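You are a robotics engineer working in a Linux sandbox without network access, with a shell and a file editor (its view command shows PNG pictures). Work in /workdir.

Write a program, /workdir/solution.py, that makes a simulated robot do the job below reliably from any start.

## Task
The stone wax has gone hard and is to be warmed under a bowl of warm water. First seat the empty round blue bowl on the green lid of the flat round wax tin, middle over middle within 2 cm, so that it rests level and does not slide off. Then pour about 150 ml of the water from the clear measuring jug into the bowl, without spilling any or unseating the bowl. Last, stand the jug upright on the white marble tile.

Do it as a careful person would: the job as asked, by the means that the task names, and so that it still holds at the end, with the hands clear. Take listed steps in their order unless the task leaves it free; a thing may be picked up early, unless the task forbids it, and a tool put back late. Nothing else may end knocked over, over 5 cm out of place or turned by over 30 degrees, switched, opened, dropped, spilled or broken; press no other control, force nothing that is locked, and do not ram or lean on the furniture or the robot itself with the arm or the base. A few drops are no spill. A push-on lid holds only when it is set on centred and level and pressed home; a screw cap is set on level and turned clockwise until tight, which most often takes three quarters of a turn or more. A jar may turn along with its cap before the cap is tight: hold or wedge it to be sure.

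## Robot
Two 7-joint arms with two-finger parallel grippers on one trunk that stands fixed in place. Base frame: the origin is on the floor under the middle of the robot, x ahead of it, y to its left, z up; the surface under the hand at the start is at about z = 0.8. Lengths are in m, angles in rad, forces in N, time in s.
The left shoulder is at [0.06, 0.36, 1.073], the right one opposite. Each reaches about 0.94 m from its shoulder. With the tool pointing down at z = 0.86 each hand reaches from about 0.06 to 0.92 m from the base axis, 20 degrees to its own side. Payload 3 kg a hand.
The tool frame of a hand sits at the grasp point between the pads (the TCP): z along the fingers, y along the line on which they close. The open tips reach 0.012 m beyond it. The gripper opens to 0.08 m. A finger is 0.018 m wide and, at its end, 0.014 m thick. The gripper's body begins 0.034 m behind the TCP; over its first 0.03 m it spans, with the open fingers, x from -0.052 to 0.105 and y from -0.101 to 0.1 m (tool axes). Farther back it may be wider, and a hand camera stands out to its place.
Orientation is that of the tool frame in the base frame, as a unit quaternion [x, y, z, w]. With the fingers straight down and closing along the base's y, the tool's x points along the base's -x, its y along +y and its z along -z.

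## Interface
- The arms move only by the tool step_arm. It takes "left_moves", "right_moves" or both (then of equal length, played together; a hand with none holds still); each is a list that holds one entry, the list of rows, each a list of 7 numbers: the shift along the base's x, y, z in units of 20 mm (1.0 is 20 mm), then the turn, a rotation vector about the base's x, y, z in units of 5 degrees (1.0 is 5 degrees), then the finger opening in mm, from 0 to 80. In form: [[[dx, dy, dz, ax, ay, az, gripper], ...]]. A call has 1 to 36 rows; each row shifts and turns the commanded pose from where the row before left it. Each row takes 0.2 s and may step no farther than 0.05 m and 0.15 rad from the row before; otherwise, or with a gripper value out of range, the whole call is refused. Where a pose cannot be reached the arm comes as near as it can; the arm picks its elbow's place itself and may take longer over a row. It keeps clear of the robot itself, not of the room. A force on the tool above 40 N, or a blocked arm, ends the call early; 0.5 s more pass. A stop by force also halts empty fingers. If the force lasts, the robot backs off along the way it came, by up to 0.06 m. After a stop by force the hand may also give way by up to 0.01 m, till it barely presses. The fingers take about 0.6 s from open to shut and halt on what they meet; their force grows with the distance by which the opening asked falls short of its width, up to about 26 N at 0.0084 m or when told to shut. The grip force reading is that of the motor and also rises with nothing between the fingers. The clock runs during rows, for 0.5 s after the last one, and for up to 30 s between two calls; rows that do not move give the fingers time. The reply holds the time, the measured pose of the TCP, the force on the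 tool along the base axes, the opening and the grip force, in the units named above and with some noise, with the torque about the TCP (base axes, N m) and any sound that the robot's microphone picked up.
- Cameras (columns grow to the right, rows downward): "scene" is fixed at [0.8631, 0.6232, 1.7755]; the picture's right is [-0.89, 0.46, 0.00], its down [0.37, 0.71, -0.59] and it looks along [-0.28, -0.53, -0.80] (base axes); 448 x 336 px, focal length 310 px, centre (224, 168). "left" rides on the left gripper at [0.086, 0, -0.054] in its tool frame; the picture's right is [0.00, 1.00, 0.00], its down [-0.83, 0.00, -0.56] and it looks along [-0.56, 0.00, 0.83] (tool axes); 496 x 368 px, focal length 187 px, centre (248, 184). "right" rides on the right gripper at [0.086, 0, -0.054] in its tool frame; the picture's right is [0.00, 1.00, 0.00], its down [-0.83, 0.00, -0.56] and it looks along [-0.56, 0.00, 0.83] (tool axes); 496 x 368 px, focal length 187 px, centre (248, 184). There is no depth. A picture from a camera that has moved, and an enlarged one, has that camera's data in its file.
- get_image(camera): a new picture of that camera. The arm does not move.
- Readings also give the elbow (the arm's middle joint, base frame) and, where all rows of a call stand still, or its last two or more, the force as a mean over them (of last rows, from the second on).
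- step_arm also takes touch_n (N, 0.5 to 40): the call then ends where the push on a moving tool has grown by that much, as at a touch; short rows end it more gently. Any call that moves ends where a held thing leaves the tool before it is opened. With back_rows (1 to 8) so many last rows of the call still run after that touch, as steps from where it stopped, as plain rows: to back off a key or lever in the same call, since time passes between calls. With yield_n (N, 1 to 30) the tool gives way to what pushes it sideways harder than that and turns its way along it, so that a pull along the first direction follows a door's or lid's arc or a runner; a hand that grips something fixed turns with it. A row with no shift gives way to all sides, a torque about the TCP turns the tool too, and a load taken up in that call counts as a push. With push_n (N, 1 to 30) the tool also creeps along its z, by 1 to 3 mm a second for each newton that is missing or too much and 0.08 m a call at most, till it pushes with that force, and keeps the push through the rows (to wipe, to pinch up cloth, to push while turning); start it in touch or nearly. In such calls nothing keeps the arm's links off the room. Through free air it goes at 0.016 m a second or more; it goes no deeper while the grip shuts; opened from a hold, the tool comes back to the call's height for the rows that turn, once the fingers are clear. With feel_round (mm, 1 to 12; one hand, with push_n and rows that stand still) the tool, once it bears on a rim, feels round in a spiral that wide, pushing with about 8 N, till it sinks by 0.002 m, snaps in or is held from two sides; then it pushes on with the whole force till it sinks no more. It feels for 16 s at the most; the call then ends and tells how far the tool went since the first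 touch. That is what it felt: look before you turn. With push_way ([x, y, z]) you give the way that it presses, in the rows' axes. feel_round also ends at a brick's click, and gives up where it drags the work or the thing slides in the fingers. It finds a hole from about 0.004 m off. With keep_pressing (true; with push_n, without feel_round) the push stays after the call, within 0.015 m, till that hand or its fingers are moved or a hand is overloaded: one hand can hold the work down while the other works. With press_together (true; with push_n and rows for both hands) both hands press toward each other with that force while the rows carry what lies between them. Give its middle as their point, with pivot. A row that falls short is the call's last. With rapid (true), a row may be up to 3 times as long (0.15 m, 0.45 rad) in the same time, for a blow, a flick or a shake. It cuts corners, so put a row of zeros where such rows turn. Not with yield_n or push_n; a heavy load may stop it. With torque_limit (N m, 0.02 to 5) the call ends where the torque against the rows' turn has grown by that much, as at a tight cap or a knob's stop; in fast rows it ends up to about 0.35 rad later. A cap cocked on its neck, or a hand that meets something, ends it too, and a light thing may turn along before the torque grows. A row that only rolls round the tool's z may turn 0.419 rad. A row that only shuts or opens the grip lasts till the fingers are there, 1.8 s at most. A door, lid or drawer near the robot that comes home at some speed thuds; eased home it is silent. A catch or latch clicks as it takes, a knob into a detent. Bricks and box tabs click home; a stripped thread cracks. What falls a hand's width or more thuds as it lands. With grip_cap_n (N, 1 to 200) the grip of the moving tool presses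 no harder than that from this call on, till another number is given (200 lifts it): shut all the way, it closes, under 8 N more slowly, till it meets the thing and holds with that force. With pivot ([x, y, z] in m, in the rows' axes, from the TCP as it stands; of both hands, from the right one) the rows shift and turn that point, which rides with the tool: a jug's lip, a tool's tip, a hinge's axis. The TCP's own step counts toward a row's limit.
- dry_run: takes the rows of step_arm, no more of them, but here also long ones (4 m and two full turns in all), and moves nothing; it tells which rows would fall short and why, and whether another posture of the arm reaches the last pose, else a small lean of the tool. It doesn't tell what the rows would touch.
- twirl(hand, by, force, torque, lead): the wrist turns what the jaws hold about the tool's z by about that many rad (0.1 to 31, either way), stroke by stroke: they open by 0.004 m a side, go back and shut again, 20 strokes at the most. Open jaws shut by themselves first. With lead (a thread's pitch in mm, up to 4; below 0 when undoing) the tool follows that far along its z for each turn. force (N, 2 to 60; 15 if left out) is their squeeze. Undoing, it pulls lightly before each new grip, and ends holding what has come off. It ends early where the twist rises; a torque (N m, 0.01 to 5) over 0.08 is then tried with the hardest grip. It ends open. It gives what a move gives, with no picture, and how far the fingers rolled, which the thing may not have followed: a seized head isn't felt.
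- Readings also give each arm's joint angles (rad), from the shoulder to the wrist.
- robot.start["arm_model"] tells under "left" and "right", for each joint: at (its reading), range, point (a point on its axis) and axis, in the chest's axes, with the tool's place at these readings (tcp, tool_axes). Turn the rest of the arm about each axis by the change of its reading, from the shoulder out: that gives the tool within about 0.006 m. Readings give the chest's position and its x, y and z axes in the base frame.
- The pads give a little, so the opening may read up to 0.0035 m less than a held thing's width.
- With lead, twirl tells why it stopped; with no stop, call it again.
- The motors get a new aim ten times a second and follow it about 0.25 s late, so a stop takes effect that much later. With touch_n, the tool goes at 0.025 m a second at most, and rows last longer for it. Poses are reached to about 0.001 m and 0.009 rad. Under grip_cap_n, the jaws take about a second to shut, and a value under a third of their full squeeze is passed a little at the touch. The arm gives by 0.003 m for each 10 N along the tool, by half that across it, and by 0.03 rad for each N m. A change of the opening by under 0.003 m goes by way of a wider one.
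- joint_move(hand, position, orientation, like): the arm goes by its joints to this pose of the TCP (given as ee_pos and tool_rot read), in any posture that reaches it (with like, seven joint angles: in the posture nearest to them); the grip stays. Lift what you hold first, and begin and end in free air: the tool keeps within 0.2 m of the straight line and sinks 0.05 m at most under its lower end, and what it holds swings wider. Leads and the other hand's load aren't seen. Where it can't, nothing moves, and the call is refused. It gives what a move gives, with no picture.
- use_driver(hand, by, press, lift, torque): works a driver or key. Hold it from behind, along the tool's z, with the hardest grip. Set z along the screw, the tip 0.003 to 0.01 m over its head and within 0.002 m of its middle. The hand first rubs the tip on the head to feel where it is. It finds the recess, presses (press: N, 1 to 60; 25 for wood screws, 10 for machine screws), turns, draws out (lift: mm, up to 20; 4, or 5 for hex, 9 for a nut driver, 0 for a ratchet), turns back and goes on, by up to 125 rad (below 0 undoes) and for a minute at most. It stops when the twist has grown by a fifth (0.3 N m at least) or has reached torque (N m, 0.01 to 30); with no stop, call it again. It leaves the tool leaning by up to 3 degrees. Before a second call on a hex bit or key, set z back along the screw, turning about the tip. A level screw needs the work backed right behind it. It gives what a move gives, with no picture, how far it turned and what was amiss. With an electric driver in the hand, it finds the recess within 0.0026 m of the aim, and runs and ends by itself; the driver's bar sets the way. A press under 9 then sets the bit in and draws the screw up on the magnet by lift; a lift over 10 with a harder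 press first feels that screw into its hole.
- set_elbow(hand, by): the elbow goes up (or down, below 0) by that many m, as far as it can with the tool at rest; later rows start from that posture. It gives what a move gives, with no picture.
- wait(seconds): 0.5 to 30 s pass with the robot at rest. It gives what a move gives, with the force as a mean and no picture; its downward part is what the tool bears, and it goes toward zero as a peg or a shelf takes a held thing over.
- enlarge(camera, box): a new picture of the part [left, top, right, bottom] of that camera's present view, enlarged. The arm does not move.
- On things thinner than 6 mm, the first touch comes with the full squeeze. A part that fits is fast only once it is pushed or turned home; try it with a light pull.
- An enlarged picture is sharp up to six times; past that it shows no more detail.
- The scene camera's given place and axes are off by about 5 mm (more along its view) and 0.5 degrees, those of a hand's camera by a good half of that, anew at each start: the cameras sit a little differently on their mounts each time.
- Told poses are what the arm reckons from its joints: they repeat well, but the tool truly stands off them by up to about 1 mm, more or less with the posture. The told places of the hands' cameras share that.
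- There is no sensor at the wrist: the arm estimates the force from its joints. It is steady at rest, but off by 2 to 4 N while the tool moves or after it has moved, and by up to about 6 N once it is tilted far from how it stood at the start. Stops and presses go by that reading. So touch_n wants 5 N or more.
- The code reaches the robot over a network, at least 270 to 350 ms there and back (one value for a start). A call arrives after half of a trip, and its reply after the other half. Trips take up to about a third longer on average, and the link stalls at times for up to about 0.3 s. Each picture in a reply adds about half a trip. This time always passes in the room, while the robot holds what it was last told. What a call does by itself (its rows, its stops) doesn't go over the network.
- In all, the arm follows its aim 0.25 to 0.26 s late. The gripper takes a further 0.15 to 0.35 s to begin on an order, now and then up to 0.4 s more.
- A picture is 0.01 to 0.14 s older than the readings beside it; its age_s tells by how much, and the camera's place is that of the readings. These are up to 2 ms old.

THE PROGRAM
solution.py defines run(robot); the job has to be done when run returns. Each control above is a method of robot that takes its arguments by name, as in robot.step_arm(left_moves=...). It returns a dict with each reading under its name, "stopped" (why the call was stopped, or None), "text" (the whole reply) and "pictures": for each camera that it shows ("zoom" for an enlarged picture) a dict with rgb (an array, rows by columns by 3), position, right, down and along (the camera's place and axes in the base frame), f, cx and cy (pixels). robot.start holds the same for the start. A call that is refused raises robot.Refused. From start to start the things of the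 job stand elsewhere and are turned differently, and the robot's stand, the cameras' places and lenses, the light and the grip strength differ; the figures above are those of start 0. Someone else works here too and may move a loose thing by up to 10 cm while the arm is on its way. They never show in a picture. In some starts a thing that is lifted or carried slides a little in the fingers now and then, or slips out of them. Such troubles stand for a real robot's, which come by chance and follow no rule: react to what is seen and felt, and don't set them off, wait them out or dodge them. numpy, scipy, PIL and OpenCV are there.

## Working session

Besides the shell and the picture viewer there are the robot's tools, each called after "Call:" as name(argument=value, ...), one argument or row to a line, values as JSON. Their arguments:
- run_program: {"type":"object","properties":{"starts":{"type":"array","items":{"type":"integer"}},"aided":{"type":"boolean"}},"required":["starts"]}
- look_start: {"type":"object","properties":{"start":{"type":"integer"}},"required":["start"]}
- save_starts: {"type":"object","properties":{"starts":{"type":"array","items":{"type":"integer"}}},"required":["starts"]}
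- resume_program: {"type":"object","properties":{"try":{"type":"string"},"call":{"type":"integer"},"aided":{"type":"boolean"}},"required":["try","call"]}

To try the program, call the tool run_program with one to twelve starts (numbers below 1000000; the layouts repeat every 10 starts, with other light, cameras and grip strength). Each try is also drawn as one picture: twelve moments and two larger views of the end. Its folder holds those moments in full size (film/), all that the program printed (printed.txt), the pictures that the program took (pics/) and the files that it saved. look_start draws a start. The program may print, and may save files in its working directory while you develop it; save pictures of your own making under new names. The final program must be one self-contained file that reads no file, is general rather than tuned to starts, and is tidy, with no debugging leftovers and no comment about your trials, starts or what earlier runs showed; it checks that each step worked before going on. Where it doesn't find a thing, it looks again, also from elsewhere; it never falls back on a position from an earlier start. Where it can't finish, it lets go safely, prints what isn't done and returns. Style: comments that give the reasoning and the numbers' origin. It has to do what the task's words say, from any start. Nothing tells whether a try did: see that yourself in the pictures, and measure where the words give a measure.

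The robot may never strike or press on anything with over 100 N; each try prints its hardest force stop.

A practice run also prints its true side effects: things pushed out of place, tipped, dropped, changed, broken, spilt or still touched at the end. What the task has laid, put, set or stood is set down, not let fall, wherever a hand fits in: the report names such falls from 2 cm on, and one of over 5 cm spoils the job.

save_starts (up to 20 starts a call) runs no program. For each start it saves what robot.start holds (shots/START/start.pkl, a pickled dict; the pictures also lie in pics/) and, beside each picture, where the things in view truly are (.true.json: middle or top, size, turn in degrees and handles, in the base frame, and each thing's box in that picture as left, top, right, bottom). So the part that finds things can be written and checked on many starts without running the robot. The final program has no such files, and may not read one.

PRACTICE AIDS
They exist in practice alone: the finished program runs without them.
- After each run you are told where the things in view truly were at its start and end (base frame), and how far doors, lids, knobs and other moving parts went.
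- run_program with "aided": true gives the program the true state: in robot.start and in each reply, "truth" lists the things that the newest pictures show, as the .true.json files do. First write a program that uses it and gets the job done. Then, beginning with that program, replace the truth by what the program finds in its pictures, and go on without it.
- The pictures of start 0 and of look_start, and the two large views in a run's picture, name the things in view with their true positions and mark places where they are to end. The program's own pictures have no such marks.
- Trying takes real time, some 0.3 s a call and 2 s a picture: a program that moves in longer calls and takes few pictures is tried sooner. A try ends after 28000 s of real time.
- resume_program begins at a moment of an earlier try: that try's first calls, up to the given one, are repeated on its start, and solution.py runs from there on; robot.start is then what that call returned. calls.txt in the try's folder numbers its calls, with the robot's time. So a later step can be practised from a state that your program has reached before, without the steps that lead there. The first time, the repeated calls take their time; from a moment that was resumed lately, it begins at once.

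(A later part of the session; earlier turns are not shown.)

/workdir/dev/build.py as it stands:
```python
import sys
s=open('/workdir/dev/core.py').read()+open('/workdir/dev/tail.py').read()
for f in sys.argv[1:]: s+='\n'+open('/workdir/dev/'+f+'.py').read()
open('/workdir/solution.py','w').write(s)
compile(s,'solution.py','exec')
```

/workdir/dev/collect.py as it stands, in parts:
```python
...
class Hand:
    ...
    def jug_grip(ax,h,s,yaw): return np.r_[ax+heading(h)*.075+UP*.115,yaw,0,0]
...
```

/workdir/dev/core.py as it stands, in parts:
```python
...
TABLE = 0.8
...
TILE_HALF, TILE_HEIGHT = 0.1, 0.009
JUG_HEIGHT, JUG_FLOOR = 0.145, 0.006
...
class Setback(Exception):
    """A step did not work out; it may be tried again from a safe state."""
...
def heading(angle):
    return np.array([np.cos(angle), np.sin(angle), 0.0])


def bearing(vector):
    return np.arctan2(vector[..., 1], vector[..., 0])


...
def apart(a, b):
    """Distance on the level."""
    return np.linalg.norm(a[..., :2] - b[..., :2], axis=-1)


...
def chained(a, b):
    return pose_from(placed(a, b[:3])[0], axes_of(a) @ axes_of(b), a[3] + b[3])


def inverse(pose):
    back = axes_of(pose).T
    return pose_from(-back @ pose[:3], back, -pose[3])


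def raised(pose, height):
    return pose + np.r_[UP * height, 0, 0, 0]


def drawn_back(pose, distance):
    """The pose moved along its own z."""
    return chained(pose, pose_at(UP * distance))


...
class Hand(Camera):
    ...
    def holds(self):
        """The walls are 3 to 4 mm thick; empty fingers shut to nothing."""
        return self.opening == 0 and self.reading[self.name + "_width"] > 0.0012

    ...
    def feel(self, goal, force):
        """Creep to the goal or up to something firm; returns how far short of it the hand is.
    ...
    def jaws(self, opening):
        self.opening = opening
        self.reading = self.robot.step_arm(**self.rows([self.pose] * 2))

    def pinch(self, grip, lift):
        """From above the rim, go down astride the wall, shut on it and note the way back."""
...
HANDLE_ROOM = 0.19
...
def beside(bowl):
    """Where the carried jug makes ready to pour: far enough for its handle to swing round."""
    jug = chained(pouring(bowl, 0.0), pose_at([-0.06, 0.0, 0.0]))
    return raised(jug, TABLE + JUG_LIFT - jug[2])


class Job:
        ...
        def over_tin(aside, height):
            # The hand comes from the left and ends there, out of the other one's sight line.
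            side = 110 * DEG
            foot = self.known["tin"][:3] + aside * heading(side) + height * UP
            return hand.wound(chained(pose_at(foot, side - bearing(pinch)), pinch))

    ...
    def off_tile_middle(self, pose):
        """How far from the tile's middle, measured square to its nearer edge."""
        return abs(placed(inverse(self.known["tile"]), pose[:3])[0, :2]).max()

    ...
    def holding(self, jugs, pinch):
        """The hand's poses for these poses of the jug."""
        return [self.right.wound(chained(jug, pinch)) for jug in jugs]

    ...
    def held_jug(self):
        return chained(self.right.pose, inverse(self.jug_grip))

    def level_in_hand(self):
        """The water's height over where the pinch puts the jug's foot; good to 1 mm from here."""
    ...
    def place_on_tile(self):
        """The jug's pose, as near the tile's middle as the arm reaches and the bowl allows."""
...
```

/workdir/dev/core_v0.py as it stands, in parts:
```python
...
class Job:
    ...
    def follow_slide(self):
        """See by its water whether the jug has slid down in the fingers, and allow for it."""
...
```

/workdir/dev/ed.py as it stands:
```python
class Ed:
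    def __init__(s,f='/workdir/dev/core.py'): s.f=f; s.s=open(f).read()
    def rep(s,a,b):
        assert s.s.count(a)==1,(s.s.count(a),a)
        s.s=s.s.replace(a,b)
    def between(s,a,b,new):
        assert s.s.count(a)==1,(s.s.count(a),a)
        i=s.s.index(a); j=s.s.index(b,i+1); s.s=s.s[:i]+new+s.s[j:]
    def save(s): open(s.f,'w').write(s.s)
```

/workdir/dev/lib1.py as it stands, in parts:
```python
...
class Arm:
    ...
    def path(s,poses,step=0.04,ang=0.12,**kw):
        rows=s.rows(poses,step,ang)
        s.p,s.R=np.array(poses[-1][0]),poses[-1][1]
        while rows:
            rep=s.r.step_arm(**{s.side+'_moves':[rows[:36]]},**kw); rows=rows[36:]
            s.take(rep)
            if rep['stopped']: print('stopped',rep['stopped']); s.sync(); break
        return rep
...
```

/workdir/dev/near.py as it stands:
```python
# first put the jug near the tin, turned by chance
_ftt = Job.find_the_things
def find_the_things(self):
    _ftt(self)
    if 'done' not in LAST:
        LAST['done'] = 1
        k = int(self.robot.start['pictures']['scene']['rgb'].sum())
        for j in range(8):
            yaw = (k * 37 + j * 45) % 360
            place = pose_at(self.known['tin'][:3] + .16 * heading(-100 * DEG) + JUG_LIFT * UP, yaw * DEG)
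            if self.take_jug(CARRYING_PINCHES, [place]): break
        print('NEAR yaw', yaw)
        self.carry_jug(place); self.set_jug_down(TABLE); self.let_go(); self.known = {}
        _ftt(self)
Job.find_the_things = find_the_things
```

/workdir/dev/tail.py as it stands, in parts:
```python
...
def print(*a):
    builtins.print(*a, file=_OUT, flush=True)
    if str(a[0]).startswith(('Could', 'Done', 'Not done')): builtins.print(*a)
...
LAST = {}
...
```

View /workdir/dev/m.png

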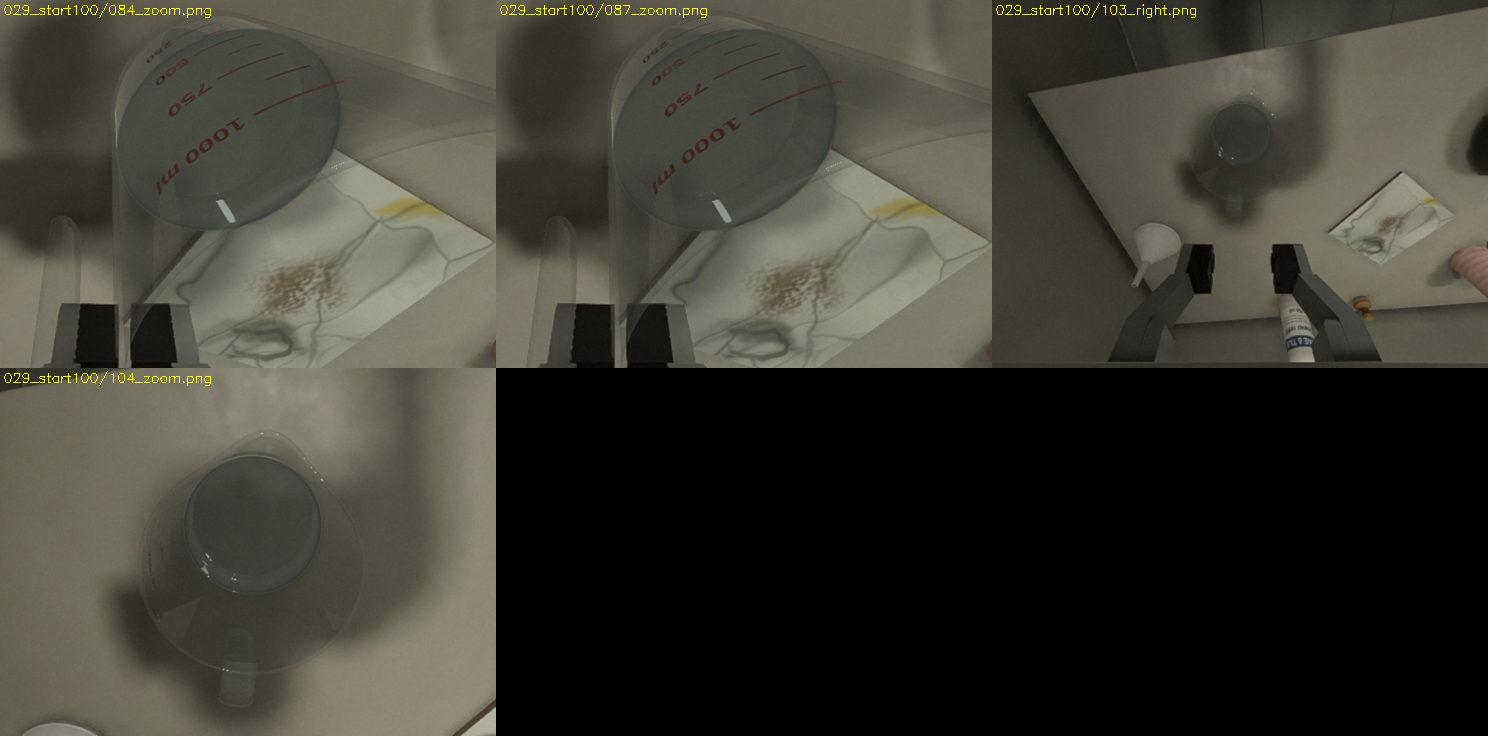

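```bash
cd /workdir; python3 - <<'EOF'
import sys; sys.path.insert(0,'dev')
from ed import Ed
e=Ed()
e.rep('''# Loads are carried just over the tin and the tile, so that what slips out lands on its foot.
BOWL_LIFT, JUG_LIFT = 0.05, 0.03
''','''# Loads are carried low, so that what slips out lands on its foot. But they clear the tin, and
# go higher than the fingers reach into them (0.042): else one that slips is dragged on unfelt.
LIFT = 0.048
''')
e.s=e.s.replace('BOWL_LIFT','LIFT').replace('JUG_LIFT','LIFT')
e.rep('def pinch(self, grip, lift):','def pinch(self, grip):')
e.rep('self.way_back = [raised(self.pose, lift)]','self.way_back = [raised(self.pose, LIFT)]')
e.rep('hand.pinch(grip, LIFT)','hand.pinch(grip)')
e.rep('hand.pinch(way[1], LIFT)','hand.pinch(way[1])')
blk='''# Loads are carried low, so that what slips out lands on its foot. But they clear the tin, and
# go higher than the fingers reach into them (0.042): else one that slips is dragged on unfelt.
LIFT = 0.048
'''
e.rep(blk,'')
e.rep('FREE_AIR = TABLE', blk+'FREE_AIR = TABLE')
e.save()
EOF
grep -n "LIFT" dev/core.py; cat dev/drop.py dev/nopour.py; grep -n "_LIFT" dev/*.py | grep -v core_
```

```text
387:LIFT = 0.048
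528:        self.way_back = [raised(self.pose, LIFT)]
593:    return raised(jug, TABLE + LIFT - jug[2])
763:            hand.move(over_tin(0.15, LIFT))  # the two radii and 1 cm: the lid shows whole
771:            hand.move(over_tin(0.13, LIFT), over_tin(0.0, LIFT))
778:            hand.move(over_tin(0.0, LIFT))
874:        hand.move(raised(hand.pose, max(TABLE + LIFT - jug[2], 0)))
894:        places = [pose_at([jug[0] + x, jug[1] + y, TABLE + LIFT], beside(tin)[3])
1007:            self.carry_jug(raised(self.place_on_tile(), LIFT - TILE_HEIGHT))
# let the jug slip out once on each of its two carries
_cj = Job.carry_jug
def carry_jug(self, goal):
    step = self.to_do[0].__name__
    if step not in LAST:
        LAST[step] = 1; hand = self.right
        k = int(self.robot.start['pictures']['scene']['rgb'].sum()) % 4
        hand.move(raised(hand.pose, max(TABLE + JUG_LIFT - self.held_jug()[2], 0)))
        end = self.holding([goal], self.jug_grip)[0]
        hand.move(hand.pose + (end - hand.pose) * [.3, .5, .7, .9][k])
        hand.jaws(22); hand.move(raised(hand.pose, .05)); hand.jaws(0)
        raise Setback('induced drop')
    _cj(self, goal)
Job.carry_jug = carry_jug
def pour_portions(self):
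    self.tip_jug(45 * DEG); self.poured = 150
Job.pour_portions = pour_portions
dev/drop.py:8:        hand.move(raised(hand.pose, max(TABLE + JUG_LIFT - self.held_jug()[2], 0)))
dev/near.py:10:            place = pose_at(self.known['tin'][:3] + .16 * heading(-100 * DEG) + JUG_LIFT * UP, yaw * DEG)
```

```bash
cd /workdir; sed -i 's/JUG_LIFT/LIFT/' dev/drop.py dev/near.py; sed -i 's/hand.jaws(22); hand.move(raised(hand.pose, .05)); hand.jaws(0)/hand.jaws(14); hand.jaws(0); print("after drop holds", hand.holds())/' dev/drop.py; python3 dev/build.py nopour drop
```

```text
(no output)
```

Call:
run_program(
  starts=[0,14,29,37,43,58],
  aided=true,
)

```text
start 0: the program ran to its end; ended at 234 s after 124 calls; force stops 0; side effects: none; picture: runs/030_start0/film.png
truly, at the start (base frame, m): water bowl middle [0.681, 0.431, 0.84], turned 85.0 degrees; wax tin lid middle [0.653, 0.05, 0.825], turned -90.0 degrees; measuring jug middle [0.617, -0.45, 0.872], turned -19.0 degrees; marble floor tile middle [0.821, -0.174, 0.804], turned 153.0 degrees
truly, at the end (base frame, m): water bowl middle [0.655, 0.05, 0.872], turned 16.0 degrees; wax tin lid middle [0.653, 0.05, 0.825], turned -90.0 degrees; measuring jug middle [0.811, -0.179, 0.881], turned -136.0 degrees; marble floor tile middle [0.821, -0.174, 0.804], turned 153.0 degrees
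truly, parts that move: left bench drawer slides from 0 (shut) to 360 (open) mm: 0 at the start, 0 to 0 on the way, 0 at the end; right bench drawer slides from 0 (shut) to 360 (open) mm: 0 at the start, 0 to 0 on the way, 0 at the end
Could not pour the water: induced drop.
Could not stand the jug: induced drop.
Done: the bowl is on the tin with about 150 ml, the jug on the tile.

start 14: the program ran to its end; ended at 240 s after 151 calls; force stops 0; side effects: none; picture: runs/030_start14/film.png
truly, at the start (base frame, m): water bowl middle [0.841, 0.284, 0.84], turned 16.0 degrees; wax tin lid middle [0.706, 0.0, 0.825], turned -90.0 degrees; measuring jug middle [0.651, -0.296, 0.872], turned 6.0 degrees; marble floor tile middle [0.899, -0.223, 0.804], turned -170.0 degrees; stone wax tin middle [0.706, 0.0, 0.814], turned -90.0 degrees
truly, at the end (base frame, m): water bowl middle [0.705, -0.001, 0.872], turned -48.0 degrees; measuring jug middle [0.889, -0.229, 0.881], turned -141.0 degrees; marble floor tile middle [0.899, -0.223, 0.804], turned -170.0 degrees
truly, parts that move: left bench drawer slides from 0 (shut) to 360 (open) mm: 0 at the start, 0 to 0 on the way, 0 at the end; right bench drawer slides from 0 (shut) to 360 (open) mm: 0 at the start, 0 to 0 on the way, 0 at the end
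Could not pour the water: induced drop.
Could not stand the jug: induced drop.
Done: the bowl is on the tin with about 150 ml, the jug on the tile.

start 29: the program ran to its end; ended at 334 s after 183 calls; force stops 0; side effects: spilled 4 ml or g; spilled 4 ml, and the words allow no drop; something was spilt; picture: runs/030_start29/film.png
truly, at the start (base frame, m): water bowl middle [0.79, 0.457, 0.84], turned 165.0 degrees; wax tin lid middle [0.695, 0.0, 0.825], turned -90.0 degrees; measuring jug middle [0.611, -0.17, 0.872], turned 95.0 degrees; marble floor tile middle [0.887, -0.172, 0.804], turned 152.0 degrees; stone wax tin middle [0.695, 0.0, 0.814], turned -90.0 degrees
truly, at the end (base frame, m): water bowl middle [0.696, -0.002, 0.872], turned 88.0 degrees; measuring jug middle [0.727, -0.211, 0.879], turned 15.0 degrees; marble floor tile middle [0.887, -0.172, 0.804], turned 152.0 degrees
truly, parts that move: left bench drawer slides from 0 (shut) to 360 (open) mm: 0 at the start, 0 to 0 on the way, 0 at the end; right bench drawer slides from 0 (shut) to 360 (open) mm: 0 at the start, 0 to 0 on the way, 0 at the end
Could not pour the water: induced drop.
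Could not pour the water: the right fingers met something on the way down.
Could not pour the water: the right fingers met something on the way down.
Could not stand the jug: induced drop.
Could not stand the jug: the right fingers met something on the way down.
Could not stand the jug: the right fingers met something on the way down.
Could not stand the jug: the right fingers met something on the way down.
Could not stand the jug: the right fingers met something on the way down.
Not done: stand the jug, check the bowl.

start 37: the program ran to its end; ended at 215 s after 133 calls; force stops 0; side effects: spilled 7 ml or g; spilled 7 ml, and the words allow no drop; something was spilt; picture: runs/030_start37/film.png
truly, at the start (base frame, m): water bowl middle [0.721, 0.274, 0.84], turned 120.0 degrees; wax tin lid middle [0.655, 0.05, 0.825], turned -90.0 degrees; measuring jug middle [0.642, -0.346, 0.872], turned 19.0 degrees; marble floor tile middle [0.902, -0.287, 0.804], turned 139.0 degrees
truly, at the end (base frame, m): water bowl middle [0.655, 0.049, 0.872], turned 56.0 degrees; wax tin lid middle [0.656, 0.049, 0.825], turned -91.0 degrees; measuring jug middle [0.888, -0.294, 0.881], turned -144.0 degrees; marble floor tile middle [0.902, -0.287, 0.804], turned 139.0 degrees
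truly, parts that move: left bench drawer slides from 0 (shut) to 360 (open) mm: 0 at the start, 0 to 0 on the way, 0 at the end; right bench drawer slides from 0 (shut) to 360 (open) mm: 0 at the start, 0 to 0 on the way, 0 at the end
Could not pour the water: induced drop.
Could not stand the jug: induced drop.
Done: the bowl is on the tin with about 150 ml, the jug on the tile.

start 43: the program ran to its end; ended at 313 s after 175 calls; force stops 0; side effects: none; picture: runs/030_start43/film.png
truly, at the start (base frame, m): water bowl middle [0.828, 0.35, 0.84], turned -124.0 degrees; wax tin lid middle [0.7, -0.048, 0.825], turned -90.0 degrees; measuring jug middle [0.565, -0.452, 0.872], turned -28.0 degrees; marble floor tile middle [0.928, -0.322, 0.804], turned 163.0 degrees; stone wax tin middle [0.7, -0.048, 0.814], turned -90.0 degrees
truly, at the end (base frame, m): water bowl middle [0.701, -0.048, 0.872], turned 125.0 degrees; measuring jug middle [0.904, -0.326, 0.881], turned -147.0 degrees; marble floor tile middle [0.928, -0.322, 0.804], turned 163.0 degrees
truly, parts that move: right bench drawer slides from 0 (shut) to 360 (open) mm: 0 at the start, 0 to 0 on the way, 0 at the end; left bench drawer slides from 0 (shut) to 360 (open) mm: 0 at the start, 0 to 0 on the way, 0 at the end
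Could not seat the bowl: the left hand lost its load.
Could not seat the bowl: the left hand lost its load.
Could not pour the water: induced drop.
Could not stand the jug: induced drop.
Done: the bowl is on the tin with about 150 ml, the jug on the tile.

start 58: the program ran to its end; ended at 239 s after 127 calls; force stops 0; side effects: spilled 4 ml or g; spilled 4 ml, and the words allow no drop; something was spilt; picture: runs/030_start58/film.png
truly, at the start (base frame, m): water bowl middle [0.707, 0.17, 0.84], turned 48.0 degrees; wax tin lid middle [0.715, -0.05, 0.825], turned -90.0 degrees; measuring jug middle [0.56, -0.255, 0.872], turned 108.0 degrees; marble floor tile middle [0.804, -0.444, 0.804], turned -47.0 degrees
truly, at the end (base frame, m): water bowl middle [0.717, -0.05, 0.872], turned -6.0 degrees; wax tin lid middle [0.715, -0.05, 0.825], turned -90.0 degrees; measuring jug middle [0.794, -0.448, 0.881], turned -154.0 degrees; marble floor tile middle [0.804, -0.444, 0.804], turned -47.0 degrees
truly, parts that move: left bench drawer slides from 0 (shut) to 360 (open) mm: 0 at the start, 0 to 0 on the way, 0 at the end; right bench drawer slides from 0 (shut) to 360 (open) mm: 0 at the start, 0 to 0 on the way, 0 at the end
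Could not pour the water: induced drop.
Could not stand the jug: induced drop.
Done: the bowl is on the tin with about 150 ml, the jug on the tile.
```

```bash
cd /workdir; grep -n -A14 "after drop" runs/030_start29/out.txt | cut -c1-190 | head -24; grep -B4 "met something" runs/030_start29/out.txt | cut -c1-150 | head -18; grep -B3 "lost its load" runs/030_start43/out.txt | cut -c1-150
```

```text
55:after drop holds False
56-Could not pour the water: induced drop.
57-#51 t89.1 > let_go left
58-   #52 t92.5 left rows 13 [0.4491 0.4994 1.1492] F [-1.   1.4 -0.4] w 0.0797 q7 -0.372 
59-#52 t92.5 > let_go right
60-#52 t92.5 > release right
61-   #53 t94.5 right rows 2 [ 0.7123 -0.2418  0.9635] F [ 2.4 -0.3 -2.3] w 0.0301 q7 -0.517 
62-   #54 t96.7 right rows 7 [ 0.7122 -0.2431  1.0334] F [-0.7 -0.1 -1.1] w 0.0301 q7 -0.508 
63-   #55 t100.0 right rows 12 [ 0.4507 -0.5001  1.1499] F [ 1.2 -0.3 -1.3] w 0.0301 q7 -0.232 
64-#55 t100.0 > pour_the_water 
65-   #57 t103.8 left rows 13 [0.6119 0.2203 1.1577] F [ 0.4  1.  -0.4] w 0.0797 q7 -1.073 
66-#57 t103.8 > take_jug 
67-   #59 t107.3 right rows 11 [ 0.6134 -0.1851  1.0959] F [ 1.6  0.3 -0.7] w 0.0301 q7 0.007 
68-#60 t107.3 glance right jug [ 0.7221 -0.2302  0.8   ] lean 0.0 | err mm [ 5.6 -4.2  4. ] yaw -6 true tilt 7.0 (m 0.71)
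69-   #62 t111.1 right rows 9 [ 0.7266 -0.2243  1.0666] F [-1.5 -0.3 -0.2] w 0.0301 q7 -0.808 
--
132:after drop holds True
133-Could not stand the jug: induced drop.
134-#118 t214.8 > let_go left
135-   #119 t218.2 left rows 13 [0.4487 0.4986 1.1495] F [0.1 1.3 0.2] w 0.0797 q7 -0.333 
136-#119 t218.2 > let_go right
137-   #120 t225.9 right rows 34 [ 0.7612 -0.2562  0.9636] F [ 1.8  0.2 -1.3] w 0.0043 q7 -0.85 
138-   #121 t227.5 right rows 26 [ 0.7616 -0.2566  0.9607] F [-0.3 -1.3 -0.8] w 0.0043 q7 -0.852 stopped in row 3 (right hand): the force on the tool changed by as much as was asked; the 
139-   #122 t228.8 right rows 25 [ 0.7614 -0.2562  0.9608] F [-0.3 -0.5 -0.9] w 0.0041 q7 -0.852 stopped in row 2 (right hand): the force on the tool changed by as much as was asked; the 
#67 t114.8 > pinch right
   #68 t117.2 right rows 3 [ 0.7626 -0.2551  0.97  ] F [2.  1.2 1.4] w 0.0301 q7 -0.929 
   #69 t121.2 right rows 14 [ 0.7607 -0.2538  0.921 ] F [ 1.1 -0.2 -0.1] w 0.0301 q7 -0.941 stopped in row 14 (right hand): the force on the tool chan
   #70 t122.7 right rows 2 [ 0.7595 -0.2533  0.921 ] F [ 1.3 -1.8  1.4] w 0.0301 q7 -0.944 stopped in row 2 (right hand): the force on the tool change
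Could not pour the water: the right fingers met something on the way down.
--
#81 t142.4 > pinch right
   #82 t144.7 right rows 3 [ 0.7607 -0.2579  0.9697] F [1.5 0.1 1. ] w 0.0301 q7 -0.878 
   #83 t148.6 right rows 14 [ 0.7588 -0.2562  0.9209] F [ 2.  -1.9  1.3] w 0.0301 q7 -0.871 stopped in row 14 (right hand): the force on the tool chan
   #84 t150.2 right rows 2 [ 0.759  -0.2563  0.9208] F [ 3.1 -1.7  0. ] w 0.0301 q7 -0.873 stopped in row 2 (right hand): the force on the tool change
Could not pour the water: the right fingers met something on the way down.
--
#137 t249.3 > pinch right
   #138 t251.4 right rows 3 [ 0.7672 -0.227   0.9689] F [ 1.7 -0.4 -1.6] w 0.0302 q7 -0.977 
   #139 t255.3 right rows 14 [ 0.7656 -0.2269  0.922 ] F [ 1.  -0.7 -1.4] w 0.0302 q7 -0.965 stopped in row 14 (right hand): the force on the tool cha
   #140 t256.8 right rows 2 [ 0.7652 -0.2267  0.922 ] F [ 2.1 -0.4 -0.8] w 0.0302 q7 -0.962 stopped in row 2 (right hand): the force on the tool chang
Could not stand the jug: the right fingers met something on the way down.
--
   #14 t25.3 left rows 2 [0.7454 0.3528 0.8548] F [1.6 0.6 1.2] w 0.0027 q7 -1.578 
   #15 t27.4 left rows 6 [0.7448 0.353  0.9023] F [ 1.6 -1.1 -2.2] w 0.0027 q7 -1.578 
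   #16 t32.4 left rows 24 [0.6408 0.2052 0.9028] F [ 0.5  0.1 -0.1] w 0.0 q7 -2.471 stopped in row 21 (left hand): the held thing left the tool; the c
Could not seat the bowl: the left hand lost its load.
--
   #33 t68.7 left rows 2 [0.6577 0.1863 0.8545] F [ 2.3 -0.9 -0.2] w 0.0027 q7 -1.293 
   #34 t70.9 left rows 6 [0.6575 0.1865 0.9025] F [-0.1 -0.5 -2.4] w 0.0027 q7 -1.354 
   #35 t74.9 left rows 19 [0.6277 0.1789 0.9023] F [ 0.8  0.5 -0.4] w 0.0 q7 -2.183 stopped in row 16 (left hand): the held thing left the tool; the c
Could not seat the bowl: the left hand lost its load.
```

View /workdir/runs/030_start29/film.png

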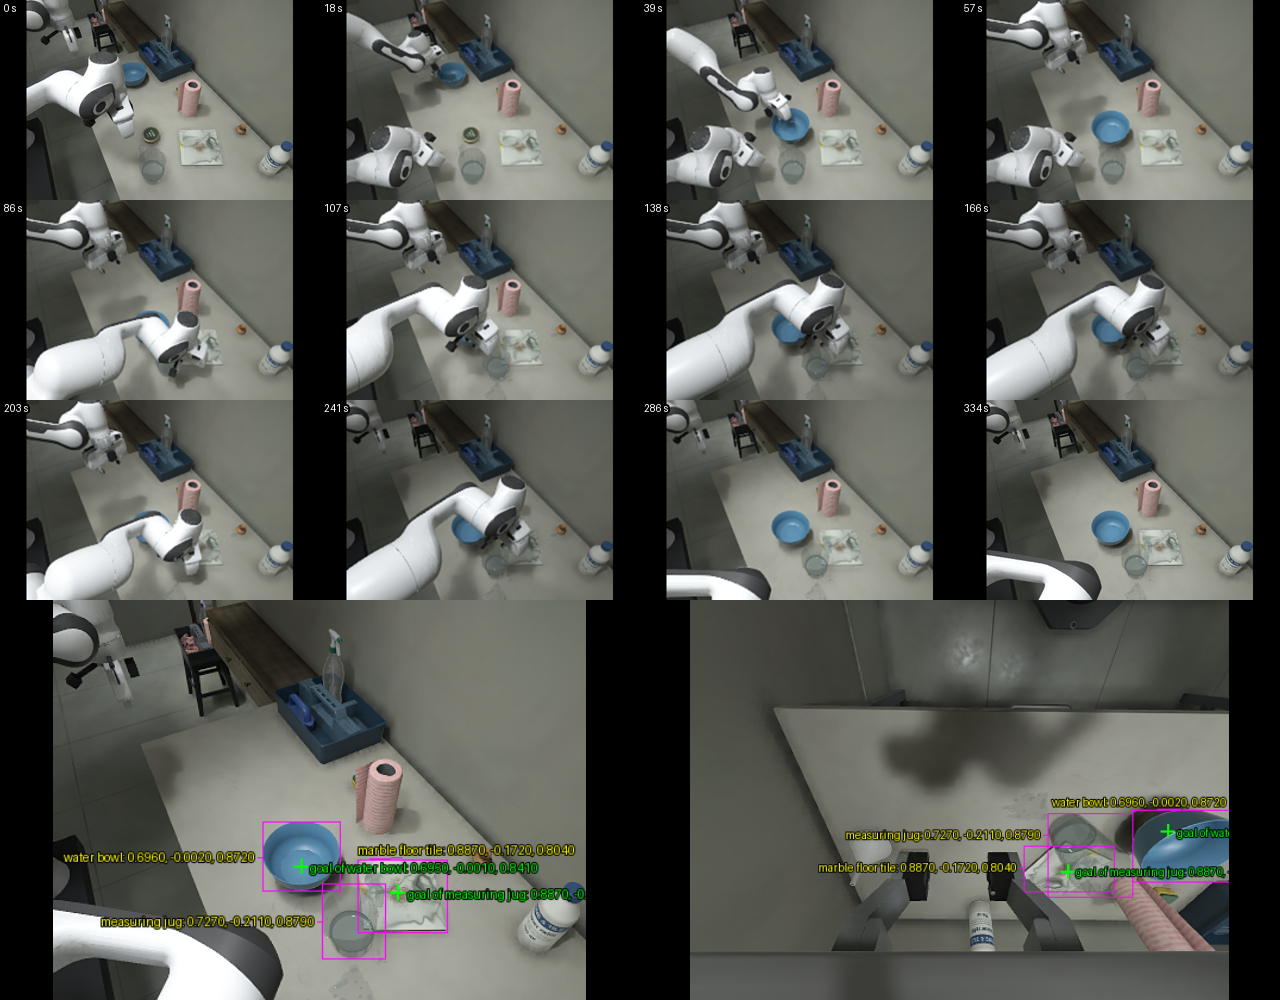

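```bash
cd /workdir; python3 - <<'EOF'
import sys; sys.path.insert(0,'dev')
from ed import Ed
e=Ed()
e.rep('''# Loads are carried low, so that what slips out lands on its foot. But they clear the tin, and
# go higher than the fingers reach into them (0.042): else one that slips is dragged on unfelt.
LIFT = 0.048
''','')
e.rep('''# Places of the left hand that overlook''','''# Loads are carried just over the tin and the tile: what slips out lands on its foot, unsplashed.
BOWL_LIFT, JUG_LIFT = 0.05, 0.03
# Places of the left hand that overlook''')
e.rep('def pinch(self, grip):','def pinch(self, grip, lift):')
e.rep('self.way_back = [raised(self.pose, LIFT)]','self.way_back = [raised(self.pose, lift)]')
e.rep('hand.pinch(grip)','hand.pinch(grip, BOWL_LIFT)')
e.rep('''                hand.pinch(way[1])
''','''                hand.pinch(way[1], JUG_LIFT)
                self.level = self.level_in_hand()
''')
e.s=e.s.replace('over_tin(0.15, LIFT)','over_tin(0.15, BOWL_LIFT)').replace('over_tin(0.13, LIFT)','over_tin(0.13, BOWL_LIFT)').replace('over_tin(0.0, LIFT)','over_tin(0.0, BOWL_LIFT)')
e.s=e.s.replace('TABLE + LIFT','TABLE + JUG_LIFT').replace('place_on_tile(), LIFT','place_on_tile(), JUG_LIFT')
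e.rep('''        if self.feel(grip, 8) > 0.003:  # 8 N: twice the drift of the force reading
''','''        # 8 N are twice the drift of the force reading. A rim that is propped up by the tile
        # stops the palm up to 1 cm early; a finger tip that lands on a rim stops 4 cm early.
        if self.feel(grip, 8) > 0.012:
''')
e.between('    def carry_jug(self, goal):','    def set_jug_down','''    def follow_slide(self):
        """See that the jug still hangs in the hand, and allow for what it has slid."""
        self.jug_grip = drawn_back(self.jug_grip, self.level - self.level_in_hand())
        if self.jug_grip[2] > JUG_HEIGHT - 0.018:  # 12 mm; as much again, and the pads are off
            raise Setback("the jug has slid too far in the fingers")

    def carry_jug(self, goal):
        """Lift the jug and take it there, first away from the bowl if the handle might hit it.

        A jug that slips lands between the fingers and is dragged on unfelt. Lest it shove the
        tile, it is checked again 1 cm before its foot (of radius 0.051) gets there.
        """
        hand, jug, bowl = self.right, self.held_jug(), self.known["bowl"]
        hand.move(raised(hand.pose, max(TABLE + JUG_LIFT - jug[2], 0)))
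        self.follow_slide()
        outwards = max(HANDLE_ROOM + 0.04 - apart(jug, bowl), 0) * heading(bearing(jug - bowl))
        clear = hand.pose + np.r_[outwards, 0, 0, 0]
        hand.way_back = [clear, hand.pose, *hand.way_back]
        way = np.linspace(clear, *self.holding([goal], self.jug_grip), 60)
        feet = [chained(pose, inverse(self.jug_grip)) for pose in way]
        edge = np.argmax([self.off_tile_middle(foot) < TILE_HALF + 0.06 for foot in feet])
        hand.move(clear, way[edge])
        if edge:
            self.follow_slide()
        hand.move(*self.holding([goal], self.jug_grip))

''')
e.between('''        self.level = self.level_in_hand()
        self.carry_jug(beside(bowl))''','    def tip_jug','''        self.carry_jug(beside(bowl))
        self.follow_slide()

''')
e.save()
EOF
grep -n "LIFT" dev/core.py; sed -i 's/ LIFT/ JUG_LIFT/' dev/near.py
cat > dev/drop.py <<'EOF'
# let the jug slip in the fingers once on each of its two carries, at a chance moment, and go on unaware
_move = Hand.move
_cj = Job.carry_jug
def carry_jug(self, goal):
    step = self.to_do[0].__name__
    if step not in LAST:
        LAST[step] = 1
        k = int(self.robot.start['pictures']['scene']['rgb'].sum()) + len(step)
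        LAST['slip'] = [(0, .9), (1, .5), (2, .3), (2, .6), (2, .9)][k % 5]; LAST['n'] = 0
    try: _cj(self, goal)
    finally: LAST['slip'] = None
def move(self, *way, pace=None):
    if LAST.get('slip'):
        n, part = LAST['slip']; LAST['n'] += 1
        if LAST['n'] - 1 == n:
            print('SLIP', n, part)
            _move(self, self.pose + (way[-1] - self.pose) * part)
            self.jaws(9); self.jaws(0); print('after drop holds', self.holds())
            if not self.holds(): raise Setback('induced drop')
            way = way[-1:]
    _move(self, *way, pace=pace)
Hand.move = move
Job.carry_jug = carry_jug
EOF
sed -i "s/^W(Job, 'follow_slide'.*/W(Job, 'follow_slide', lambda s, a, r: f'depth {JUG_HEIGHT - s.jug_grip[2]:.4f}')/" dev/tail.py
python3 dev/build.py nopour drop; awk 'length>100' dev/core.py
```

```text
547:BOWL_LIFT, JUG_LIFT = 0.05, 0.03
594:    return raised(jug, TABLE + JUG_LIFT - jug[2])
728:                hand.pinch(grip, BOWL_LIFT)
764:            hand.move(over_tin(0.15, BOWL_LIFT))  # the two radii and 1 cm: the lid shows whole
772:            hand.move(over_tin(0.13, BOWL_LIFT), over_tin(0.0, BOWL_LIFT))
779:            hand.move(over_tin(0.0, BOWL_LIFT))
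852:                hand.pinch(way[1], JUG_LIFT)
886:        hand.move(raised(hand.pose, max(TABLE + JUG_LIFT - jug[2], 0)))
913:        places = [pose_at([jug[0] + x, jug[1] + y, TABLE + JUG_LIFT], beside(tin)[3])
1022:            self.carry_jug(raised(self.place_on_tile(), JUG_LIFT - TILE_HEIGHT))
```

Call:
run_program(
  starts=[0,14,29,37,43,58,10,19],
  aided=true,
)

```text
start 0: the program ran to its end; ended at 196 s after 115 calls; force stops 0; side effects: none; picture: runs/031_start0/film.png
truly, at the start (base frame, m): water bowl middle [0.681, 0.431, 0.84], turned 85.0 degrees; wax tin lid middle [0.653, 0.05, 0.825], turned -90.0 degrees; measuring jug middle [0.617, -0.45, 0.872], turned -19.0 degrees; marble floor tile middle [0.821, -0.174, 0.804], turned 153.0 degrees
truly, at the end (base frame, m): water bowl middle [0.652, 0.05, 0.872], turned 10.0 degrees; wax tin lid middle [0.653, 0.05, 0.825], turned -90.0 degrees; measuring jug middle [0.808, -0.179, 0.881], turned -138.0 degrees; marble floor tile middle [0.821, -0.174, 0.804], turned 153.0 degrees
truly, parts that move: left bench drawer slides from 0 (shut) to 360 (open) mm: 0 at the start, 0 to 0 on the way, 0 at the end; right bench drawer slides from 0 (shut) to 360 (open) mm: 0 at the start, 0 to 0 on the way, 0 at the end
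Could not pour the water: the jug has slid too far in the fingers.
Done: the bowl is on the tin with about 150 ml, the jug on the tile.

start 14: the program ran to its end; ended at 221 s after 143 calls; force stops 0; side effects: none; picture: runs/031_start14/film.png
truly, at the start (base frame, m): water bowl middle [0.841, 0.284, 0.84], turned 16.0 degrees; wax tin lid middle [0.706, 0.0, 0.825], turned -90.0 degrees; measuring jug middle [0.651, -0.296, 0.872], turned 6.0 degrees; marble floor tile middle [0.899, -0.223, 0.804], turned -170.0 degrees; stone wax tin middle [0.706, 0.0, 0.814], turned -90.0 degrees
truly, at the end (base frame, m): water bowl middle [0.705, 0.0, 0.872], turned -47.0 degrees; measuring jug middle [0.888, -0.231, 0.881], turned -151.0 degrees; marble floor tile middle [0.906, -0.223, 0.804], turned -170.0 degrees
truly, parts that move: left bench drawer slides from 0 (shut) to 360 (open) mm: 0 at the start, 0 to 0 on the way, 0 at the end; right bench drawer slides from 0 (shut) to 360 (open) mm: 0 at the start, 0 to 0 on the way, 0 at the end
Could not pour the water: the jug is not in the hand as it should be.
Done: the bowl is on the tin with about 150 ml, the jug on the tile.

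start 29: the program ran to its end; ended at 349 s after 182 calls; force stops 0; side effects: none; picture: runs/031_start29/film.png
truly, at the start (base frame, m): water bowl middle [0.79, 0.457, 0.84], turned 165.0 degrees; wax tin lid middle [0.695, 0.0, 0.825], turned -90.0 degrees; measuring jug middle [0.611, -0.17, 0.872], turned 95.0 degrees; marble floor tile middle [0.887, -0.172, 0.804], turned 152.0 degrees; stone wax tin middle [0.695, 0.0, 0.814], turned -90.0 degrees
truly, at the end (base frame, m): water bowl middle [0.698, 0.0, 0.872], turned 70.0 degrees; wax tin lid middle [0.695, 0.0, 0.825], turned -90.0 degrees; measuring jug middle [0.884, -0.182, 0.881], turned -133.0 degrees; marble floor tile middle [0.887, -0.172, 0.804], turned 152.0 degrees
truly, parts that move: left bench drawer slides from 0 (shut) to 360 (open) mm: 0 at the start, 0 to 0 on the way, 0 at the end; right bench drawer slides from 0 (shut) to 360 (open) mm: 0 at the start, 0 to 0 on the way, 0 at the end
Could not pour the water: the jug has slid too far in the fingers.
Could not stand the jug: the jug has slid too far in the fingers.
Could not check the bowl: the bowl does not sit level on the middle of the lid.
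Done: the bowl is on the tin with about 150 ml, the jug on the tile.

start 37: the program ran to its end; ended at 269 s after 165 calls; force stops 0; side effects: none; picture: runs/031_start37/film.png
truly, at the start (base frame, m): water bowl middle [0.721, 0.274, 0.84], turned 120.0 degrees; wax tin lid middle [0.655, 0.05, 0.825], turned -90.0 degrees; measuring jug middle [0.642, -0.346, 0.872], turned 19.0 degrees; marble floor tile middle [0.902, -0.287, 0.804], turned 139.0 degrees
truly, at the end (base frame, m): water bowl middle [0.655, 0.048, 0.872], turned 56.0 degrees; wax tin lid middle [0.655, 0.05, 0.825], turned -90.0 degrees; measuring jug middle [0.89, -0.295, 0.881], turned -145.0 degrees; marble floor tile middle [0.902, -0.287, 0.804], turned 139.0 degrees
truly, parts that move: left bench drawer slides from 0 (shut) to 360 (open) mm: 0 at the start, 0 to 0 on the way, 0 at the end; right bench drawer slides from 0 (shut) to 360 (open) mm: 0 at the start, 0 to 0 on the way, 0 at the end
Could not pour the water: the jug is not in the hand as it should be.
Could not stand the jug: the jug is not in the hand as it should be.
Done: the bowl is on the tin with about 150 ml, the jug on the tile.

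start 43: the program ran to its end; ended at 187 s after 86 calls; force stops 0; side effects: none; picture: runs/031_start43/film.png
truly, at the start (base frame, m): water bowl middle [0.828, 0.35, 0.84], turned -124.0 degrees; wax tin lid middle [0.7, -0.048, 0.825], turned -90.0 degrees; measuring jug middle [0.565, -0.452, 0.872], turned -28.0 degrees; marble floor tile middle [0.928, -0.322, 0.804], turned 163.0 degrees; stone wax tin middle [0.7, -0.048, 0.814], turned -90.0 degrees
truly, at the end (base frame, m): water bowl middle [0.824, 0.334, 0.84], turned -121.0 degrees; wax tin lid middle [0.7, -0.048, 0.825], turned -90.0 degrees; measuring jug middle [0.565, -0.452, 0.872], turned -28.0 degrees; marble floor tile middle [0.928, -0.322, 0.804], turned 163.0 degrees
truly, parts that move: right bench drawer slides from 0 (shut) to 360 (open) mm: 0 at the start, 0 to 0 on the way, 0 at the end; green-collared sprayer trigger turns from 0 (shut) to 20 (open) degrees: -0 at the start, -0 to -0 on the way, -0 at the end; left bench drawer slides from 0 (shut) to 360 (open) mm: 0 at the start, 0 to 0 on the way, 0 at the end
Could not seat the bowl: the left hand lost its load.
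Could not seat the bowl: the left hand did not arrive: out of reach.
Could not seat the bowl: the left hand did not arrive: out of reach.
Could not seat the bowl: the left hand did not arrive: out of reach.
Could not seat the bowl: the left hand did not arrive: out of reach.
Could not seat the bowl: the left hand did not arrive: out of reach.
Could not seat the bowl: the left hand did not arrive: out of reach.
Could not seat the bowl: the left hand did not arrive: out of reach.
Not done: seat the bowl, pour the water, stand the jug, check the bowl.

start 58: the program ran to its end; ended at 226 s after 122 calls; force stops 0; side effects: none; picture: runs/031_start58/film.png
truly, at the start (base frame, m): water bowl middle [0.707, 0.17, 0.84], turned 48.0 degrees; wax tin lid middle [0.715, -0.05, 0.825], turned -90.0 degrees; measuring jug middle [0.56, -0.255, 0.872], turned 108.0 degrees; marble floor tile middle [0.804, -0.444, 0.804], turned -47.0 degrees
truly, at the end (base frame, m): water bowl middle [0.717, -0.049, 0.872], turned -6.0 degrees; wax tin lid middle [0.715, -0.05, 0.825], turned -90.0 degrees; measuring jug middle [0.791, -0.447, 0.881], turned -154.0 degrees; marble floor tile middle [0.804, -0.444, 0.804], turned -47.0 degrees
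truly, parts that move: left bench drawer slides from 0 (shut) to 360 (open) mm: 0 at the start, 0 to 0 on the way, 0 at the end
Could not pour the water: the jug has slid too far in the fingers.
Done: the bowl is on the tin with about 150 ml, the jug on the tile.

start 10: the program ran to its end; ended at 225 s after 134 calls; force stops 0; side effects: none; picture: runs/031_start10/film.png
truly, at the start (base frame, m): water bowl middle [0.681, 0.431, 0.84], turned 85.0 degrees; wax tin lid middle [0.653, 0.05, 0.825], turned -90.0 degrees; measuring jug middle [0.617, -0.45, 0.872], turned -19.0 degrees; marble floor tile middle [0.821, -0.174, 0.804], turned 153.0 degrees; stone wax tin middle [0.653, 0.05, 0.814], turned -90.0 degrees
truly, at the end (base frame, m): water bowl middle [0.652, 0.049, 0.872], turned 10.0 degrees; wax tin lid middle [0.653, 0.05, 0.825], turned -90.0 degrees; measuring jug middle [0.81, -0.184, 0.881], turned -132.0 degrees; marble floor tile middle [0.821, -0.174, 0.804], turned 153.0 degrees
truly, parts that move: left bench drawer slides from 0 (shut) to 360 (open) mm: 0 at the start, 0 to 0 on the way, 0 at the end; right bench drawer slides from 0 (shut) to 360 (open) mm: 0 at the start, 0 to 0 on the way, 0 at the end
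Could not pour the water: the jug has slid too far in the fingers.
Done: the bowl is on the tin with about 150 ml, the jug on the tile.

start 19: the program ran to its end; ended at 383 s after 201 calls; force stops 0; side effects: none; picture: runs/031_start19/film.png
truly, at the start (base frame, m): water bowl middle [0.79, 0.457, 0.84], turned 165.0 degrees; wax tin lid middle [0.695, 0.0, 0.825], turned -90.0 degrees; measuring jug middle [0.611, -0.17, 0.872], turned 95.0 degrees; marble floor tile middle [0.887, -0.172, 0.804], turned 152.0 degrees; stone wax tin middle [0.695, 0.0, 0.814], turned -90.0 degrees; wipe on the roll middle [0.953, 0.041, 0.908], its own corners [[1.0, 0.02, 0.801], [1.002, 0.021, 1.012], [0.962, 0.092, 1.015], [0.966, 0.092, 0.803]], 3% lying open; started roll of wipes middle [0.97, 0.05, 0.91], turned -90.0 degrees
truly, at the end (base frame, m): water bowl middle [0.695, 0.0, 0.872], turned 70.0 degrees; wax tin lid middle [0.695, 0.0, 0.825], turned -90.0 degrees; measuring jug middle [0.897, -0.191, 0.881], turned -138.0 degrees; marble floor tile middle [0.918, -0.185, 0.804], turned 164.0 degrees
truly, parts that move: left bench drawer slides from 0 (shut) to 360 (open) mm: 0 at the start, 0 to 0 on the way, 0 at the end; right bench drawer slides from 0 (shut) to 360 (open) mm: 0 at the start, 0 to 0 on the way, 0 at the end
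Could not pour the water: the jug is not in the hand as it should be.
Could not stand the jug: the jug has slid too far in the fingers.
Could not check the bowl: the bowl does not sit level on the middle of the lid.
Done: the bowl is on the tin with about 150 ml, the jug on the tile.
```

```bash
cd /workdir; sed -n 12,62p runs/031_start43/out.txt | cut -c1-200
```

```text
#8 t12.6 > take_bowl 
   #9 t17.3 left rows 19 [0.7197 0.3515 0.9372] F [ 0.6 -1.5  0. ] w 0.0305 q7 -1.583 
#10 t17.3 glance left bowl [0.8278 0.352  0.8   ] lean 0.0 | err mm [-0.2  2.   0. ] yaw -93 true tilt 0.0 (m 0.84)
#11 t17.3 measure_bowl [0.8276 0.3503 0.8   ] lean 0.0 | err mm [-0.4  0.3  0. ] yaw 124 true tilt 0.0 (m 0.87)
#11 t17.3 > pinch left
   #12 t20.3 left rows 3 [0.7276 0.3528 0.9073] F [2.  0.6 0.7] w 0.0305 q7 -1.587 
   #13 t24.0 left rows 14 [0.7415 0.3526 0.8547] F [ 1.9 -0.4  0.8] w 0.0305 q7 -1.585 
   #14 t25.6 left rows 2 [0.7416 0.3526 0.8555] F [0.  0.6 2. ] w 0.0027 q7 -1.59 
   #15 t27.8 left rows 6 [0.7418 0.3529 0.9046] F [ 1.5 -0.1 -1.2] w 0.0027 q7 -1.58 
   #16 t30.4 left rows 24 [0.7081 0.3045 0.9055] F [ 1.1 -1.2 -0.3] w 0.0 q7 -1.873 stopped in row 9 (left hand): the held thing left the tool; the commanded pose is now the 
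Could not seat the bowl: the left hand lost its load.
#16 t30.4 > let_go left
#16 t30.4 > release left
   #17 t32.1 left rows 2 [0.7081 0.3047 0.9054] F [ 1.5 -0.4 -0.6] w 0.03 q7 -1.873 
   #18 t34.4 left rows 7 [0.6945 0.3093 0.9734] F [ 0.7 -0.4 -0.6] w 0.03 q7 -1.878 
   #19 t39.2 left rows 20 [0.45   0.5003 1.1504] F [1.4 0.3 0.5] w 0.03 q7 -0.33 
#19 t39.2 > let_go right
   #20 t42.7 right rows 13 [ 0.449  -0.5001  1.1505] F [ 1.1  0.4 -1.7] w 0.08 q7 -0.251 
#20 t42.7 > seat_the_bowl 
#21 t42.7 glance left bowl [0.9451 0.5029 0.8   ] lean 0.0 | err mm [121.1 168.9   0. ] yaw -60 true tilt 0.0 (m 0.52)
#22 t42.7 glance right tin [ 0.6994 -0.0442  0.8   ] lean 0.0 | err mm [-0.6  3.8  0. ] yaw -36 true tilt 0.0 (m 0.83)
   #24 t48.3 right rows 13 [ 0.482  -0.1228  1.0011] F [ 3.8 -1.1  1.9] w 0.08 q7 0.26 
#24 t48.3 > take_bowl 
   #25 t52.6 left rows 17 [0.8402 0.4862 0.9363] F [ 0.9 -1.3  1.1] w 0.03 q7 -1.543 
#26 t52.6 glance left bowl [1.0734 0.3904 0.8   ] lean 0.0 | err mm [249.4  56.4   0. ] yaw -94 true tilt 0.0 (m 0.46)
#27 t52.6 measure_bowl [1.1042 0.3852 0.8194] lean 19.6 | err mm [280.2  51.2  19.4] yaw -94 true tilt 0.0 (m 0.68)
   #28 t56.9 left rows 12 [0.9002 0.4313 1.0153] F [0.4 0.5 0.7] w 0.03 q7 -1.508 
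Could not seat the bowl: the left hand did not arrive: out of reach.
#28 t56.9 > let_go left
   #29 t60.9 left rows 16 [0.4498 0.4994 1.1486] F [ 1.4 -0.8 -0.3] w 0.03 q7 -0.255 
#29 t60.9 > let_go right
   #30 t64.4 right rows 13 [ 0.4484 -0.4997  1.1501] F [ 1.5 -0.3 -1.5] w 0.08 q7 -0.25 
#30 t64.4 > seat_the_bowl 
#31 t64.4 glance left bowl [1.0338 0.4435 0.832 ] lean 0.0 | err mm [209.8 109.5  32. ] yaw -63 true tilt 0.0 (m 0.43)
#32 t64.4 glance right tin [ 0.6998 -0.0445  0.8   ] lean 0.0 | err mm [-0.2  3.5  0. ] yaw -36 true tilt 0.0 (m 0.84)
   #34 t70.0 right rows 13 [ 0.4816 -0.1231  1.0013] F [1.2 0.2 0.4] w 0.08 q7 0.241 
#34 t70.0 > take_bowl 
   #35 t74.1 left rows 17 [0.8961 0.4371 1.0245] F [ 1.7  0.5 -0.2] w 0.03 q7 -1.504 
Could not seat the bowl: the left hand did not arrive: out of reach.
#35 t74.1 > let_go left
   #36 t78.0 left rows 15 [0.4498 0.5    1.1484] F [ 1.9 -0.4  0.4] w 0.03 q7 -0.25 
#36 t78.0 > let_go right
   #37 t81.5 right rows 13 [ 0.4486 -0.4996  1.1501] F [ 1.3 -1.3 -0.5] w 0.08 q7 -0.251 
#37 t81.5 > seat_the_bowl 
#38 t81.5 glance left bowl [0.8962 0.5117 0.832 ] lean 0.0 | err mm [ 72.2 177.7  32. ] yaw -58 true tilt 0.0 (m 0.53)
#39 t81.5 glance right tin [ 0.6997 -0.0445  0.8   ] lean 0.0 | err mm [-0.3  3.5  0. ] yaw -36 true tilt 0.0 (m 0.84)
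   #41 t87.0 right rows 13 [ 0.4817 -0.1227  1.0011] F [ 1.9 -1.5  1.7] w 0.08 q7 0.25 
#41 t87.0 > take_bowl 
   #42 t91.1 left rows 16 [0.7909 0.4924 0.9673] F [ 0.6 -0.5  1.3] w 0.03 q7 -1.644 
#43 t91.1 glance left bowl [1.0292 0.4567 0.832 ] lean 0.0 | err mm [205.2 122.7  32. ] yaw -84 true tilt 0.0 (m 0.45)
#44 t91.1 measure_bowl [0.9906 0.4438 0.8502] lean 17.8 | err mm [166.6 109.8  50.2] yaw -84 true tilt 0.0 (m 0.64)
```

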